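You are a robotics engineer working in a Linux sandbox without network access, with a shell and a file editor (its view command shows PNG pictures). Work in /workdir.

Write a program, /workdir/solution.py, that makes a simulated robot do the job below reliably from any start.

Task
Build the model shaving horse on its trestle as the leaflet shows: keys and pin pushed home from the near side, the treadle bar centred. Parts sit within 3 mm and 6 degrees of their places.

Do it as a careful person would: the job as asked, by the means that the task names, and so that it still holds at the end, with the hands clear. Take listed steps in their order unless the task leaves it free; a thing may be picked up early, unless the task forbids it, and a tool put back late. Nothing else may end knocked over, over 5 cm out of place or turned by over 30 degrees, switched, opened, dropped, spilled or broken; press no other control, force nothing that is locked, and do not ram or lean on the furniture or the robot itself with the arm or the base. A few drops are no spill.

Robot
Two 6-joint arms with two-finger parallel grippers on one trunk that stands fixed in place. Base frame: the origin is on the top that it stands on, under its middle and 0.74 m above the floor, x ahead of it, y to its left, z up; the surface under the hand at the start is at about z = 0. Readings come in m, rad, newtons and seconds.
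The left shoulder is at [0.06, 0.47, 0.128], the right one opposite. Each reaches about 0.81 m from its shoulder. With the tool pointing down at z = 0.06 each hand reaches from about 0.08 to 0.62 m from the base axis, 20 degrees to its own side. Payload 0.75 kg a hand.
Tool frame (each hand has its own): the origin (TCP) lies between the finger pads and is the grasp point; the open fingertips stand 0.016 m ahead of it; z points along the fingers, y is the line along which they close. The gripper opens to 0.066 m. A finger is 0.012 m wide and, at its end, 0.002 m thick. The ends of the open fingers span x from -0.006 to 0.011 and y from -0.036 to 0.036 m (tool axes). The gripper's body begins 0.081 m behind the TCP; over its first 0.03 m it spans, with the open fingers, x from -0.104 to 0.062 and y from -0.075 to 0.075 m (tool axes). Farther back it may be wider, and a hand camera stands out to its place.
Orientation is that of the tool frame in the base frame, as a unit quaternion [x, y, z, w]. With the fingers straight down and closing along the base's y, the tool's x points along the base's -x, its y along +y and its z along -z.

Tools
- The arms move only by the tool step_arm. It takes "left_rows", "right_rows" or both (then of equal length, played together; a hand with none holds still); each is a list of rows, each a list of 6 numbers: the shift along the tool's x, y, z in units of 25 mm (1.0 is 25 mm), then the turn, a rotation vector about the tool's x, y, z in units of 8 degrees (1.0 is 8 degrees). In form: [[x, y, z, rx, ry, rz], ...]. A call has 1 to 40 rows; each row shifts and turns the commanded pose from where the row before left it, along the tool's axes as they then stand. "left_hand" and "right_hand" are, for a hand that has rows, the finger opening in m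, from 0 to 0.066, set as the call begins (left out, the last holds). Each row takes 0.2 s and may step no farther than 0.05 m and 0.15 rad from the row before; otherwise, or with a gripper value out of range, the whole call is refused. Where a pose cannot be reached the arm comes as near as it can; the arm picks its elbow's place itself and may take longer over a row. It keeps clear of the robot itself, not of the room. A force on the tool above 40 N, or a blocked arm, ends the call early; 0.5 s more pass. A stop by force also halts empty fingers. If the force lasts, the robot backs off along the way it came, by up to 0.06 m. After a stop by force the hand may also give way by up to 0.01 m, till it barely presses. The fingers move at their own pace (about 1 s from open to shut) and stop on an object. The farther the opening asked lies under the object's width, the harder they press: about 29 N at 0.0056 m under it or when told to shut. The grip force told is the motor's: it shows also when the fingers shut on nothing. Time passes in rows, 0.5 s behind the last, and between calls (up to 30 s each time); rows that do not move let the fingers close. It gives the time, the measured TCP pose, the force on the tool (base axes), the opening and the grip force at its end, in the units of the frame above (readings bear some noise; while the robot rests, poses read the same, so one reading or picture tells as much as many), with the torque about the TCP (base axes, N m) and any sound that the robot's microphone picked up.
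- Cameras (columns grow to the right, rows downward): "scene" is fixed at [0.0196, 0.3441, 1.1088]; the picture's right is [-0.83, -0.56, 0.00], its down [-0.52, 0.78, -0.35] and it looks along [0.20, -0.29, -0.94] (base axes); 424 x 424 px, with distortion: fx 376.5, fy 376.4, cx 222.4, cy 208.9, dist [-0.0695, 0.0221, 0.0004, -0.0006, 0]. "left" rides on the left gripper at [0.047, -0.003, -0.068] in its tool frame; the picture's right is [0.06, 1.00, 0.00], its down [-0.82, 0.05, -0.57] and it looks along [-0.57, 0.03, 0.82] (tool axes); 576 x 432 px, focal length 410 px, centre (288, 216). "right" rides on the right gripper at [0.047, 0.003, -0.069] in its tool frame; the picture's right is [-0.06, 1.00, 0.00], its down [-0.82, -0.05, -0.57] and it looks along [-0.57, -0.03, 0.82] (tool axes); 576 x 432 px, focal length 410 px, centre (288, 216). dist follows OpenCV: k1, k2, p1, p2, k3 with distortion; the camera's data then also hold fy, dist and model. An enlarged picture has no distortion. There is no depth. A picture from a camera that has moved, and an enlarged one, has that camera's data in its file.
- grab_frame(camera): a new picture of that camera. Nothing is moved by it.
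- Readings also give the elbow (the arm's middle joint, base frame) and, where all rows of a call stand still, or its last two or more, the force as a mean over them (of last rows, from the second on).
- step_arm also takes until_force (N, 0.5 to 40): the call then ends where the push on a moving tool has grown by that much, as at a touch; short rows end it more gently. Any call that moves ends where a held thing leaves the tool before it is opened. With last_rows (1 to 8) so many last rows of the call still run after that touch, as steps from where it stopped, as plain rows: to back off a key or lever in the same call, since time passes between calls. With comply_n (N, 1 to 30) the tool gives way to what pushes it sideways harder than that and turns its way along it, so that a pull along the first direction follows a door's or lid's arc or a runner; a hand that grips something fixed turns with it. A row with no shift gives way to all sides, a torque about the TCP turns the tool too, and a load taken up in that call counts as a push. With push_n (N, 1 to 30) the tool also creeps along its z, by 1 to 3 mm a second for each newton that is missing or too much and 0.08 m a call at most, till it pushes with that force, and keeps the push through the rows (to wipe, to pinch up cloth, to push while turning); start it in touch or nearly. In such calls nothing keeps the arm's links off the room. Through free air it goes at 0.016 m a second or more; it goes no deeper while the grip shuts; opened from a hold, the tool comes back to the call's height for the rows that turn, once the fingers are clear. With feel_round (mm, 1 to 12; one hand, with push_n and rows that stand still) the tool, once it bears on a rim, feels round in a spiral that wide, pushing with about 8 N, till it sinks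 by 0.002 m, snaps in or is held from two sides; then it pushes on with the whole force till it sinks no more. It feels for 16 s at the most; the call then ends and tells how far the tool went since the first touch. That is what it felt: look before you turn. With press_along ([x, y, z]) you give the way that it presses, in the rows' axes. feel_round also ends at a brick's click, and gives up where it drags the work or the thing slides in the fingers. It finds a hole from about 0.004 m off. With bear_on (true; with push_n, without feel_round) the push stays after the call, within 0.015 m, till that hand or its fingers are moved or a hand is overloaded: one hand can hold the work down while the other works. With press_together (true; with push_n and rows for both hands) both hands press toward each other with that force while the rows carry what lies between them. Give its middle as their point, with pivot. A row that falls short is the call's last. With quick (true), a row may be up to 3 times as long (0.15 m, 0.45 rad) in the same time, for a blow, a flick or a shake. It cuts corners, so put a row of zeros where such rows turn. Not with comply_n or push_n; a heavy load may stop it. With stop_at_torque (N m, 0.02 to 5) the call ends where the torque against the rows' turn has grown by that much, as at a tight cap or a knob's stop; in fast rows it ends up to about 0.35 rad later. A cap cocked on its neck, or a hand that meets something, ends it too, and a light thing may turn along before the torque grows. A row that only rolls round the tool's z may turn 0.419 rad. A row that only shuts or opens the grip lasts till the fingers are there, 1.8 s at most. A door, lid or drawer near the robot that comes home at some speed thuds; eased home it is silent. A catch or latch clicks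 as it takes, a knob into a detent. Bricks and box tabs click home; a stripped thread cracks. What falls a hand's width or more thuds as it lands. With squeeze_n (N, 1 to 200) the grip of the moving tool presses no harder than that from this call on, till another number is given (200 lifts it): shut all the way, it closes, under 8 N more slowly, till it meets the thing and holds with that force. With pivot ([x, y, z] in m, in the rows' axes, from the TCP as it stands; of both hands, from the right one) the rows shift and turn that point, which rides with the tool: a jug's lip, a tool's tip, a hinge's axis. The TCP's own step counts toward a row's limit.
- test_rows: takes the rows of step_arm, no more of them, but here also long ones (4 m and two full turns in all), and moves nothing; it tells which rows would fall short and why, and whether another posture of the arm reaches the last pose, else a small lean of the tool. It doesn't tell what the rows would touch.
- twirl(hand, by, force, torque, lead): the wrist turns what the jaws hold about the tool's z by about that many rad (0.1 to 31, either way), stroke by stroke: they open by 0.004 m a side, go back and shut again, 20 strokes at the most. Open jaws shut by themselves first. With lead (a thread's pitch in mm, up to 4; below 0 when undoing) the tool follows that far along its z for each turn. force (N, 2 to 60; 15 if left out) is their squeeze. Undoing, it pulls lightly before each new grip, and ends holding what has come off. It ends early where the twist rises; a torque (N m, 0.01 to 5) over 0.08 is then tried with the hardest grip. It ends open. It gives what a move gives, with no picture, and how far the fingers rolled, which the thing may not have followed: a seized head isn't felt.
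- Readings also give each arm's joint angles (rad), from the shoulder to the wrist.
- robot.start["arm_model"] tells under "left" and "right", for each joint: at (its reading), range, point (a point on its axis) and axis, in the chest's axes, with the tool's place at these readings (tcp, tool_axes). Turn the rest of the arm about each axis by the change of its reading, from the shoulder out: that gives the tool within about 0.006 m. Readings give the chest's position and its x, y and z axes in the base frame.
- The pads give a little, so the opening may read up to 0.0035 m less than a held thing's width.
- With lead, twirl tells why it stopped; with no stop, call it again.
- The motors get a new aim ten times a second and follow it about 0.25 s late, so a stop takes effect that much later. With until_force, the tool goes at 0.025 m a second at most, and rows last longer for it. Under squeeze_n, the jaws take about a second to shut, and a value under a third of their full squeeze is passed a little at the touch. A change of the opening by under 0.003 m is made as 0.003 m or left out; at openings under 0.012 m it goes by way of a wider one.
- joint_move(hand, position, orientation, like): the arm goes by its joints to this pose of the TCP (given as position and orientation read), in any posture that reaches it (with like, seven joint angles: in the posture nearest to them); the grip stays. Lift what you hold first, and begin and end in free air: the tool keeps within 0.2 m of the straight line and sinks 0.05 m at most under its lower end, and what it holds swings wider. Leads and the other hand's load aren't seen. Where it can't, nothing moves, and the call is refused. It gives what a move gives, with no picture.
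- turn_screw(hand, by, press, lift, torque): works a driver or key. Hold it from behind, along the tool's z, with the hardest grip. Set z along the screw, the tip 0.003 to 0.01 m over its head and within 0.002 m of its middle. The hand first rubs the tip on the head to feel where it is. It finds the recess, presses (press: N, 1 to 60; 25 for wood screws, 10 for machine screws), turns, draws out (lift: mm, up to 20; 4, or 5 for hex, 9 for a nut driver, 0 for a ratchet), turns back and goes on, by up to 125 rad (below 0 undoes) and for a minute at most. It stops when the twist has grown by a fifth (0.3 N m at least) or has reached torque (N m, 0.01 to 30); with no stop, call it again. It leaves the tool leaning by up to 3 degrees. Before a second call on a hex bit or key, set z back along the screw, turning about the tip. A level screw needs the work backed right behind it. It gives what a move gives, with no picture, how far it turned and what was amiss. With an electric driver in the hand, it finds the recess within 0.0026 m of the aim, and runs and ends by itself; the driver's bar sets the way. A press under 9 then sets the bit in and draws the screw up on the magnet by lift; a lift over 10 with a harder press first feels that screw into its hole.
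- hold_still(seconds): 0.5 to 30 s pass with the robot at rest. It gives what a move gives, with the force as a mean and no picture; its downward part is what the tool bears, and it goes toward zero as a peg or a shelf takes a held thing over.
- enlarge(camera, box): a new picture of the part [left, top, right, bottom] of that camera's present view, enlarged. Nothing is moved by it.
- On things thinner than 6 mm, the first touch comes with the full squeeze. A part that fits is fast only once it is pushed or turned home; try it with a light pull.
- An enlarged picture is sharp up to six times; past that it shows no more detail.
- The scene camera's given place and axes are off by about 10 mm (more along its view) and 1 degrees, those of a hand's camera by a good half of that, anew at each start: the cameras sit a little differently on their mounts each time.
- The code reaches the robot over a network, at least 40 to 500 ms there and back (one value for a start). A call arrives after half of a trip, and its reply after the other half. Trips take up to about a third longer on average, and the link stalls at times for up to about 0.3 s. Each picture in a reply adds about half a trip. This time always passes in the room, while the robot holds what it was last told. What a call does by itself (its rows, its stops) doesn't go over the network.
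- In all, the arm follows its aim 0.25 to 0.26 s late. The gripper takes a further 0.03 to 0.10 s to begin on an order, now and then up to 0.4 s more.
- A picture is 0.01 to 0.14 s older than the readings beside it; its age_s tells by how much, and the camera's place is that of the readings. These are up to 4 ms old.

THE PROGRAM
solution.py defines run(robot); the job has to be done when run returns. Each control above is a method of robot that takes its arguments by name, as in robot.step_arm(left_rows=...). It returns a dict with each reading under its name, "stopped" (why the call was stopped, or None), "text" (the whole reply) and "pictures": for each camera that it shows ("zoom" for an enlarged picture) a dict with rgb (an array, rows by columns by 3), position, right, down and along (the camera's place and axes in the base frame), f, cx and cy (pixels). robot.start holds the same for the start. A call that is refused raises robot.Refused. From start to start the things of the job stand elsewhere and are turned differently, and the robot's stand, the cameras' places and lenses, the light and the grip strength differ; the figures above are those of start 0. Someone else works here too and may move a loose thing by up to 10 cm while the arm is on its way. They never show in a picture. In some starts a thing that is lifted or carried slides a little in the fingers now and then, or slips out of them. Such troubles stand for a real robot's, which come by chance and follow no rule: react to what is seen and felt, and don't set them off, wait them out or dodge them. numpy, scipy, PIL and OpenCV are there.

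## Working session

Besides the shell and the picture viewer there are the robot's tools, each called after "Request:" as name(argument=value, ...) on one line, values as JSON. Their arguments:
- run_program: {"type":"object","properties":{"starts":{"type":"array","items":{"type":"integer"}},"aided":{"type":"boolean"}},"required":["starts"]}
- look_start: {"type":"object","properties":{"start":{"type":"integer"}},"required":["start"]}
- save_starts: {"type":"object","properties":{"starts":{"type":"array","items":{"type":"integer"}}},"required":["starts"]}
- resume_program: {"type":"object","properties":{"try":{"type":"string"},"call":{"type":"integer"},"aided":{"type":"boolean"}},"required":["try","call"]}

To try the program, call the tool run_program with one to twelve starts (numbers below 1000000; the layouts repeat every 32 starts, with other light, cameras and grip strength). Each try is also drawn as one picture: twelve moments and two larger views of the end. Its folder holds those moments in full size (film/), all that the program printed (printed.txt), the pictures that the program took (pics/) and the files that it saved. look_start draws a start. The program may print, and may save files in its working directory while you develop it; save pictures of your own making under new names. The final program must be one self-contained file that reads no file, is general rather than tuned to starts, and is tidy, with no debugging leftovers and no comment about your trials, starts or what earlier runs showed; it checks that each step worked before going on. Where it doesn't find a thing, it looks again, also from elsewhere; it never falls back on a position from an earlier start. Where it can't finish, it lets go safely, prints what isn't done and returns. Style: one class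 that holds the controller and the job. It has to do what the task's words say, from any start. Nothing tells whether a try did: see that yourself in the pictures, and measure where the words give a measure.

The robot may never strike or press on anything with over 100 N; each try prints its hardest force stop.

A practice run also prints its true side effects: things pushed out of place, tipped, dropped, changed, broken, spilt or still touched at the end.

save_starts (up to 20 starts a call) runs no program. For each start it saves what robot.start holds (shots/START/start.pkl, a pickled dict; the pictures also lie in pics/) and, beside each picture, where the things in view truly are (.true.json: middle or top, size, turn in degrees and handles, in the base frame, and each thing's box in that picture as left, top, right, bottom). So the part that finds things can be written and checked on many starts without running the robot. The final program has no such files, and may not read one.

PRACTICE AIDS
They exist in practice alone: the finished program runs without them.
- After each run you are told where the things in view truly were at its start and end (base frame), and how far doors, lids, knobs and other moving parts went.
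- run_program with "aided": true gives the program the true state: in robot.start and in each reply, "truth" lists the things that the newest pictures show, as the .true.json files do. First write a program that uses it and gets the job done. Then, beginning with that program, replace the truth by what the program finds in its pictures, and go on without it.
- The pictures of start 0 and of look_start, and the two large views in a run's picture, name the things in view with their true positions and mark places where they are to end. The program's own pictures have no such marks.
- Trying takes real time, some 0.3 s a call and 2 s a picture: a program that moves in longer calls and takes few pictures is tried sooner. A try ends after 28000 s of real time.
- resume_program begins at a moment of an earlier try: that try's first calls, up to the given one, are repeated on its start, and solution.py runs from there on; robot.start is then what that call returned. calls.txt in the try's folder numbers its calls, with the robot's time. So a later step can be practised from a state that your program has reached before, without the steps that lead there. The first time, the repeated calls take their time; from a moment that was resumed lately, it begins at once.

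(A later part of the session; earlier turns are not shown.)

```bash
cd /workdir && ./lg 028 0 9999 | cut -c1-150
```

```text
625 > build 1
625 < build 
625 > build 2
625 < build 
625 > build 3
625 < build 
625 > build 4
625 < build 
625 > build 5
625 < build 
625 > build 6
626 === checkpoint 626 lever
626 > inspect lever:loose@[44.5 31.3 0.6]
629 locate #1 sh 0.84 col 0.91 m 114 d [0.1 -0. 0.][0. 0.1 1.4] arm [-0.3 0.1 -0.6][-0.1 -0.2 -0.2] 
629 locate #2 sh 0.81 col 0.91 m 99 d [0. -0. 0.][0. 0. 1.4] arm [-0.1 0. -0.5][-0. -0. -0.2] 
631 MOUTH 3.20 eye [0.3 0.3 0.3] face [0.4 0.3 0.2] #3
631 < inspect (6s)
631 plan lever:loose@[44.5 31.3 0.6] L cost 0.6 at [0. 0. 172.] z [0. -0.4 -0.9] w 14 side 1 end 0 
631 > pick L lever:loose@[44.5 31.3 0.6]
634 locate #4 sh 0.84 col 0.09 m 63 d [-0.2 0.5 0.1][-0.1 -0. -0.8] arm [0.2 -0.6 -3.3][0.2 -0. 0.1] 
635 glide L by [1.9 -6.9 -15.6] left [-4. -4.3 -0.9][0. 1.2 -0.4] 
636 approach L left [0.4 -0.4 0.1][0. -0.1 -0.1] 
637 glide L by [0.5 -8.3 -19.3] left [0.1 0.5 0.3][0.3 -0.3 0.1] 
638 locate #5 sh 0.80 col -0.00 m 97 d [-0.2 -0. -0.][-0. -0. -0.] arm [0.2 -0. 0.6][0.2 0. 0.] 
639 glide L by [-0.2 -0.8 -4.] left [0.7 0.6 -1.][-0.1 0.1 -0.] 
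641 squeeze gap 13.2 
642 glide L by [0. 0. 40.] left [-0.5 1.6 1.1][0.2 -0.4 -0.3] 
643 fit_grip sh 0.78 gap 13.2 [-6.1 -2. 10.7][0.7 -0.4 0.1]#6 
643 < pick (8s)
645 look_on eye [9.5 -2.3 13.5] (8s)
646 fit_camera R sh 0.75 [-1.3 1.1 1.9][-0.5 -0. 0.5] 
648 > insert L
650 fit_camera L sh 0.80 [-2.1 1.5 -1.1][-0.3 -0.2 0.1] 
650 A #7 sh 0.79/0.68 [99. 48.][253. 388.] arm [0.2 0.3 -0.3][-0.1 0. 0.] 
650 depth 154.1 off [-2.2 -1.6 -0.] ang [-0.3 0.5 0.4] 
651 approach L left [-2.2 3.3 4.9][0. 0.1 0.3] 
653 A #8 sh 0.77/0.70 [97. 66.][271. 325.] arm [-0.2 0.8 0.2][-0.1 -0. -0.1] 
653 depth 136.7 off [3. 2.3 -0.] ang [0.2 -0.2 -0.4] 
654 glide L by [-1.9 2.1 -30.] left [0.4 -2.1 -2.][-0.1 0.2 -0.1] 
656 A #9 sh 0.81/0.78 [99. 61.][297. 374.] arm [0.3 -1. -0.7][0.1 -0. -0.1] 
656 depth 108.1 off [-1. -0.1 0.] ang [-0.1 0. 0.1] 
657 approach L left [-1.1 -0. 2.1][-0.4 -0.3 -0.] 
659 A #10 sh 0.83/0.75 [93. 58.][319. 369.] arm [-0.1 0.1 0.2][-0.1 0.1 0.1] 
659 depth 89.5 off [-1.3 -0.6 0.] ang [-0.5 0.4 0.1] 
660 approach L left [0.4 0.3 1.][-0. 0.1 -0.1] 
662 A #11 sh 0.83/0.76 [94. 56.][319. 375.] arm [-0.2 0. -0.2][0. -0.1 -0.1] 
662 depth 90.2 off [0.2 -0.1 0.] ang [0.2 0. -0.] 
663 glide L by [0. 0. -8.2] left [0.7 -1. -4.9][0.3 0.3 -0.] 
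665 A #12 sh 0.83/0.78 [98. 56.][323. 377.] arm [-0. -0.1 -0.1][0. 0. 0.1] 
665 depth 86.9 off [0.2 -0.2 0.] ang [0.3 -0.3 0.1] 
666 glide L by [0. 0. 4.6] left [-1.2 1.5 4.7][-0.3 -0.4 -0.3] 
667 approach L left [-0.2 -0.2 -2.7][0.2 0.1 -0.1] 
669 A #13 sh 0.82/0.78 [97. 58.][312. 371.] arm [-0.5 -0. -0.3][0.1 -0.1 -0.1] 
669 depth 93.9 off [0.2 0.1 0.] ang [0.1 -0.1 -0.1] 
670 glide L by [0. 0. -11.9] left [1.3 -1.3 -1.1][0.2 0.1 0.1] 
672 A #14 sh 0.83/0.78 [95. 57.][320. 378.] arm [0.8 -0.1 0.][-0.1 0.2 0.2] 
672 depth 83.2 off [-0.5 -0.7 0.] ang [-0. -0.3 0.1] 
673 glide L by [0.7 -1.4 -15.] left [0. -0.6 3.][-0.3 -0.2 -0.1] 
675 A #15 sh 0.83/0.79 [100. 57.][333. 375.] arm [-0.4 0.1 0.4][0. -0.1 -0.1] 
675 depth 65.7 off [-1.6 -1. 0.] ang [-0.2 0.3 0.] 
676 glide L by [0.5 -0.6 -15.] left [0.2 0.7 3.3][-0.3 -0.2 0.1] 
678 A #16 sh 0.81/0.78 [98. 58.][295. 366.] arm [0.4 -0.3 0.1][0. 0.2 0.1] 
678 depth 47.5 off [0.7 -1.3 0.] ang [-0.5 0.1 -0.] 
679 glide L by [-0.3 1.1 -15.] left [0.3 -0. -0.3][0.1 -0.2 -0.2] 
681 A #17 sh 0.82/0.75 [101. 58.][286. 368.] arm [-0. -0.2 0.3][-0. -0.1 0.1] 
681 depth 33.2 off [0.3 -1. 0.] ang [-0.2 -0. 0.3] 
682 glide L by [0.3 0.2 -15.] left [0.5 -0.5 -0.8][-0.2 0. 0.] 
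684 A #18 sh 0.81/0.72 [97. 83.][257. 376.] arm [0.1 -0.5 0.4][0.5 0.2 -0.] 
684 depth 19.5 off [-1.9 -1.2 0.] ang [-0.3 0.6 -0.1] 
685 glide L by [0.3 0.1 -15.] left [0.1 0.6 1.1][-0. -0.1 0.4] 
687 A #19 sh 0.80/0.67 [90. 89.][253. 376.] arm [-0.4 -0.6 -0.4][0.2 -0.1 -0.] 
687 depth 2.9 off [1. -0.4 0.] ang [0.1 0. -0.4] 
688 glide L by [0.6 1.3 -8.9] left [1.3 0.7 -5.7][0.5 0.5 0.1] 
690 A #20 sh 0.80/0.68 [95. 104.][260. 376.] arm [0.1 -0. 0.4][0.1 -0.1 -0.1] 
690 depth 0.1 off [1.9 0.5 0.] ang [0.5 -0.4 -0.3] 
690 < insert (39s)
690 depth 0.1 off [1.9 0.5 0.] ang [0.5 -0.4 -0.3] 
690 > release L started
694 glide L by [-2.6 15.1 36.9] left [3.2 3.1 -0.8][0.4 -0.2 0.] 
694 < release 
696 depth -0.6 off [2.8 0.5 0.] ang [0.4 -1. 0.2] 
696 find_depth #21 sh 0.63 [55. 31.] depth -0.6 
696 depth -0.6 off [2.8 0.5 0.] ang [0.4 -1. 0.2] 
696 check lever:started@[33.8 5.6 1.6] depth -0.6 
697 === checkpoint 697 lever
697 plan_onward lever:started@[33.7 5.9 1.6] L cost 0.5 at [0. 0. 172.] z [0. -0. -1.] w 14 side 1 end 0 
697 > pick L lever:started@[33.7 5.9 1.6]
701 fit_camera L sh 0.81 [-1.4 -1. -0.8][-0.4 0.1 0.3] 
701 depth -1.1 off [1.6 0.6 0.] ang [0.4 0.3 -0.1] 
701 find_depth #22 sh 0.84 [114.] depth -1.1 
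702 glide L by [-0.7 -3.8 -7.4] left [-0.9 1.1 -1.][0.3 0.1 0.] 
703 glide L by [-0.7 1.2 -22.] left [-0.5 1.3 0.5][-0.1 -0.2 0.] 
704 depth 5.7 off [6.1 -0.7 0.] ang [-0.1 -2.3 -0.3] 
704 find_depth #23 sh 0.60 [115.] depth 5.7 
705 glide L by [-0.5 4.3 3.4] left [3.3 2.9 -0.8][0.2 0.3 0.5] 
706 approach L left [0.2 -0.4 0.7][-0. 0.1 -0.2] 
708 squeeze gap 13.4 
709 fit_grip sh 0.72 gap 13.4 [5.1 0.9 5.4][-0.3 2.5 -0.5]#24 
709 < pick (11s)
710 look_on eye [10.3 -18.3 9.7] (11s)
711 fit_camera R sh 0.68 [-3.4 -0.7 1.][-0.1 -0.3 0.5] 
711 > insert L
713 A #25 sh 0.77/0.63 [122. 46.][232. 599.] arm [-0.2 -0.3 1.][0.1 -0.1 -0.] 
713 depth 4.2 off [1.5 0.7 0.] ang [0.4 -0. 0.6] 
714 glide L by [0.4 1.5 -8.2] left [0.1 1.1 -4.9][0.2 0.5 -0.1] 
716 A #26 sh 0.77/0.64 [115. 52.][225. 590.] arm [-0.1 -0. -0.1][0.1 -0. -0.] 
716 depth 1.3 off [1.5 0.6 0.] ang [0.3 -0.2 -0.] 
717 glide L by [0.2 0.8 -5.3] left [-0.2 0.4 -5.3][0.7 0.2 0.1] 
719 fit_grip sh 0.74 gap 13.2 [1.9 -0.7 0.7][0.3 0.8 0.4]#27 
719 A #28 sh 0.77/0.65 [118. 49.][222. 583.] arm [0. 0.1 0.1][-0. 0. 0.1] 
719 depth 1.0 off [1.1 -0.1 0.] ang [-0.1 -0.2 -0.5] 
719 < insert 
719 depth 1.0 off [1.1 -0.1 0.] ang [-0.1 -0.2 -0.5] 
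719 > release L started
723 glide L by [0.1 2.3 39.9] left [-0.6 1.5 0.1][0.4 -0. -0.2] 
723 < release 
725 depth -1.1 off [-1.1 -0.3 0.] ang [-0.2 0.7 0.6] 
725 find_depth #29 sh 0.77 [94. 36.] depth -1.1 
725 depth -1.1 off [-1.1 -0.3 0.] ang [-0.2 0.7 0.6] 
725 check lever:built@[33.6 6. 1.6] depth -1.1 
725 < build (107s)
725 > build 7
726 === checkpoint 726 pin
726 > inspect pin:loose@[34.6 -23.5 1.7]
729 locate #30 sh 0.82 col 0.75 m 86 d [0.8 -0.7 0.1][-0. 0.3 0.4] arm [-0.7 0.7 -2.5][0.1 -0.6 0.1] 
729 locate #31 sh 0.54 col 0.30 m 39 d [0. -0.2 -0.][-0. 0.1 0.] arm [-0. 0.2 0.][0.2 -0.3 0.] 
729 < inspect 
729 plan pin:loose@[34.6 -23.6 1.7] R cost 2.0 at [0. -32.7 6.5] z [0.4 -0. -0.9] w 14 side 1 end 0 
729 > pick R pin:loose@[34.6 -23.6 1.7]
732 locate #32 sh 0.83 col 0.84 m 52 d [0.2 -0.1 0.1][0. 0.1 -0.5] arm [-0.2 0.1 -5.1][-0. 0.1 0.1] 
733 glide R by [6.2 2.8 -8.7] left [1.3 0.8 1.2][0.1 0. -0.1] 
734 glide R by [9.1 0.7 -18.3] left [-0.1 -0.1 0.7][0.2 -0.1 -0.1] 
735 locate #33 sh 0.77 col 0.92 m 73 d [0.3 0.1 -0.][-0. 0.1 -0.2] arm [-0.3 -0.1 1.2][0.1 -0.6 0.] 
736 glide R by [2. 0.1 -4.2] left [2.5 1.2 0.][-0.2 -0.2 0.6] 
737 approach R left [-0.5 0.1 -0.6][0.2 0.1 -0.1] 
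739 squeeze gap 13.6 
740 glide R by [0. 0. 40.] left [1.7 1. 1.1][0. -0.4 0.2] 
741 fit_grip sh 0.85 gap 13.6 [0.1 -0. 1.2][0.1 -2.3 -0.1]#34 
741 < pick (7s)
743 look_on eye [-2.3 9.4 13.6] (8s)
744 fit_camera L sh 0.69 [-2.9 -0.8 -1.][-0.2 -0.3 0.] 
745 > insert R
747 fit_grip sh 0.82 gap 13.6 [-0.8 -0.1 1.4][0.2 -2.3 -0.1]#35 
747 fit_camera R sh 0.70 [-2.3 -0.5 -1.3][-0.3 -0.1 0.5] 
747 A #36 sh 0.74/0.60 [90. 37.][90. 593.] arm [-1. 0.3 -1.2][-0.1 -0.5 0.1] 
747 depth 74.4 off [-1.4 -0. 0.1] ang [0.6 -0.6 0.9] 
748 approach R left [2.4 1.1 1.5][0.9 1.3 -1.1] 
750 fit_grip sh 0.81 gap 13.6 [-0.7 -0.1 0.9][0.2 -2.4 -0.2]#37 
750 A #38 sh 0.74/0.56 [97. 44.][127. 589.] arm [1.2 1. 2.5][-0.3 1. -0.3] 
750 depth 58.5 off [-2.8 -0. 0.] ang [-0.7 -1.2 2.1] 
751 approach R left [0.2 0.4 -0.4][-0. -0.1 0.] 
753 A #39 sh 0.72/0.57 [98. 47.][155. 581.] arm [0.9 0.6 1.5][-0.5 0. 0.5] 
753 depth 56.3 off [-0.3 -0. 1.4] ang [0.1 -0.6 0.3] 
754 approach R left [0.4 0.4 -0.3][0.1 -0.1 -0.] 
756 A #40 sh 0.72/0.56 [97. 45.][150. 578.] arm [0.4 0.3 0.6][-0.2 0.1 0.] 
756 depth 57.2 off [-0.1 -0. 0.6] ang [-0.2 -0.2 0.1] 
757 glide R by [7.5 0.9 -0.] left [1.4 -0.1 0.7][-0. -0.1 -0.1] 
759 A #41 sh 0.71/0.56 [93. 47.][166. 557.] arm [-0.6 -0.3 -1.3][0.4 -0.3 -0.1] 
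759 depth 52.5 off [0.3 0. -1.1] ang [0.2 0.3 -0.6] 
760 glide R by [9.1 0.7 1.4] left [1.9 -1.4 0.5][-0. 0.3 -0.1] 
762 A #42 sh 0.71/0.59 [95. 47.][205. 504.] arm [-0.3 -0.5 -1.6][0.5 -0.2 -0.1] 
762 depth 46.1 off [-1.8 -0. -1.7] ang [0.8 0.3 -0.2] 
763 glide R by [9.3 -0.8 2.6] left [3.4 -1.7 0.6][-0. 0. -0.2] 
765 A #43 sh 0.71/0.61 [102. 48.][210. 502.] arm [-0.6 0.5 -0.7][0.1 -0.2 -0.1] 
765 depth 41.1 off [-2.1 -0. -0.5] ang [0.9 0.4 -0.1] 
766 approach R left [0.8 -2. 1.1][0.1 0.3 -0.1] 
768 fit_grip sh 0.83 gap 13.6 [-0.7 -0.1 1.][0.2 -2.5 -0.1]#44 
768 A #45 sh 0.73/0.60 [102. 40.][204. 528.] arm [0.2 -0.4 0.1][0.1 0. 0.] 
768 depth 42.0 off [-3.4 -0. -2.4] ang [-1.3 0.5 1.6] 
769 glide R by [8.8 -0.3 1.] left [5.7 -1.4 0.2][-0.5 -1.3 0.4] 
771 A #46 sh 0.67/0.60 [97. 43.][216. 459.] arm [-0.6 -0.1 -0.][-0.2 -0.3 -0.1] 
771 depth 39.9 off [-1.7 -0. -1.5] ang [-0.3 -0. -0.7] 
772 approach R left [0.9 -0.8 1.][0.3 0.1 -0.2] 
774 fit_grip sh 0.81 gap 13.6 [-0.8 -0. 1.2][0.2 -2.7 -0.1]#47 
774 A #48 sh 0.74/0.61 [100. 42.][223. 534.] arm [0.4 0.1 -0.1][0.2 0.4 0.1] 
774 depth 40.8 off [-2.8 -0. -2.9] ang [-2.3 0.4 1.7] 
775 glide R by [8.6 0.3 0.1] left [4.6 -1.9 -1.][-1.1 -1.2 0.6] 
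777 A #49 sh 0.66/0.56 [89. 35.][252. 465.] arm [-1.5 -0.6 -1.4][-0.2 -0.9 0.] 
777 depth 38.8 off [-0.7 -0. -1.] ang [0.1 1. -0.3] 
778 approach R left [1.6 -0.5 2.4][0.1 -0.1 -0.1] 
780 A #50 sh 0.74/0.63 [96. 44.][271. 523.] arm [1.5 0.8 1.4][-0.1 0.9 -0.] 
780 depth 38.5 off [-1.6 -0. -1.7] ang [-1.3 0.1 -0.4] 
781 glide R by [9.1 -1. 0.2] left [6.2 -1.9 -0.6][-0.3 -1.2 0.3] 
783 fit_grip sh 0.82 gap 13.6 [-0.8 0. 1.][0. -2.6 0.3]#51 
783 A #52 sh 0.72/0.61 [95. 41.][255. 510.] arm [-1. -0.9 -1.][0.2 -0.6 0.1] 
783 depth 37.9 off [-3. -0. -3.1] ang [-2. 0.6 1.7] 
784 approach R left [2.2 -1. 1.4][-0. 0.1 -0.1] 
786 A #53 sh 0.75/0.62 [94. 45.][287. 530.] arm [1.1 0.4 1.3][0. 0.6 -0.1] 
786 depth 38.9 off [-1.4 -0. -1.8] ang [-0.4 1.2 -0.5] 
787 glide R by [9.2 -0.8 1.3] left [4.9 -1.8 -0.9][-0.4 -0.5 -0.4] 
789 A #54 sh 0.60/0.61 [85. 43.][270. 388.] arm [-2.5 -1.1 -2.4][0.1 -1.4 -0.] 
789 depth 37.2 off [-1.3 0. 2.5] ang [1.6 -1.1 0.2] 
790 approach R left [1. -1.1 1.][-0. 0.2 -0.1] 
792 fit_grip sh 0.80 gap 13.6 [-1. -0.1 1.2][0.2 -2.8 0.]#55 
792 A #56 sh 0.70/0.62 [96. 44.][260. 483.] arm [2.1 0.3 2.5][0. 1.3 -0.1] 
792 depth 38.2 off [-3.8 0. -1.7] ang [-3.8 1.6 1.9] 
793 glide R by [8.4 -0.4 -2.5] left [6.5 -2. -1.6][-1. -1.6 0.3] 
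795 A #57 sh 0.60/0.60 [91. 40.][259. 407.] arm [-1.2 0.2 -1.2][-0.1 -0.7 0.] 
795 depth 34.7 off [-2.9 0. -0.6] ang [0.1 1.3 0.2] 
796 approach R left [2.4 -0.5 1.3][0.3 -0.1 -0.3] 
796 < insert False (49s)
796 depth 38.1 off [-1.1 0. -1.5] ang [-0.1 -0.3 0.3] 
797 TEXT right hand out of reach, approached as far as the arm can: row 4 (row 4: the arm would meet the robot's body; short by 0.
798 glide False R by [-30.5 -3. 0.] left [-7.4 1. 3.1][-1. -2.5 1.7] 
800 look_on eye [-6.6 11.2 18.8] (7s)
801 fit_camera L sh 0.66 [-1. 1.8 -1.5][-0.8 0.3 0.] 
802 TEXT right hand out of reach, approached as far as the arm can: row 23 (row 23: the arm would meet the robot's body; short by 
803 travel False R 
803 depth 78.0 off [142.9 -1.8 307.5] ang [7.5 22. -6.6] 
803 > put_down R
804 < put_down 
804 < build False (92s)
805 > put_down R
806 < put_down 
807 END
```

```bash
cd /workdir && ./ov 028 2 40 43 45 52 54 56
```

```text
(no output)
```

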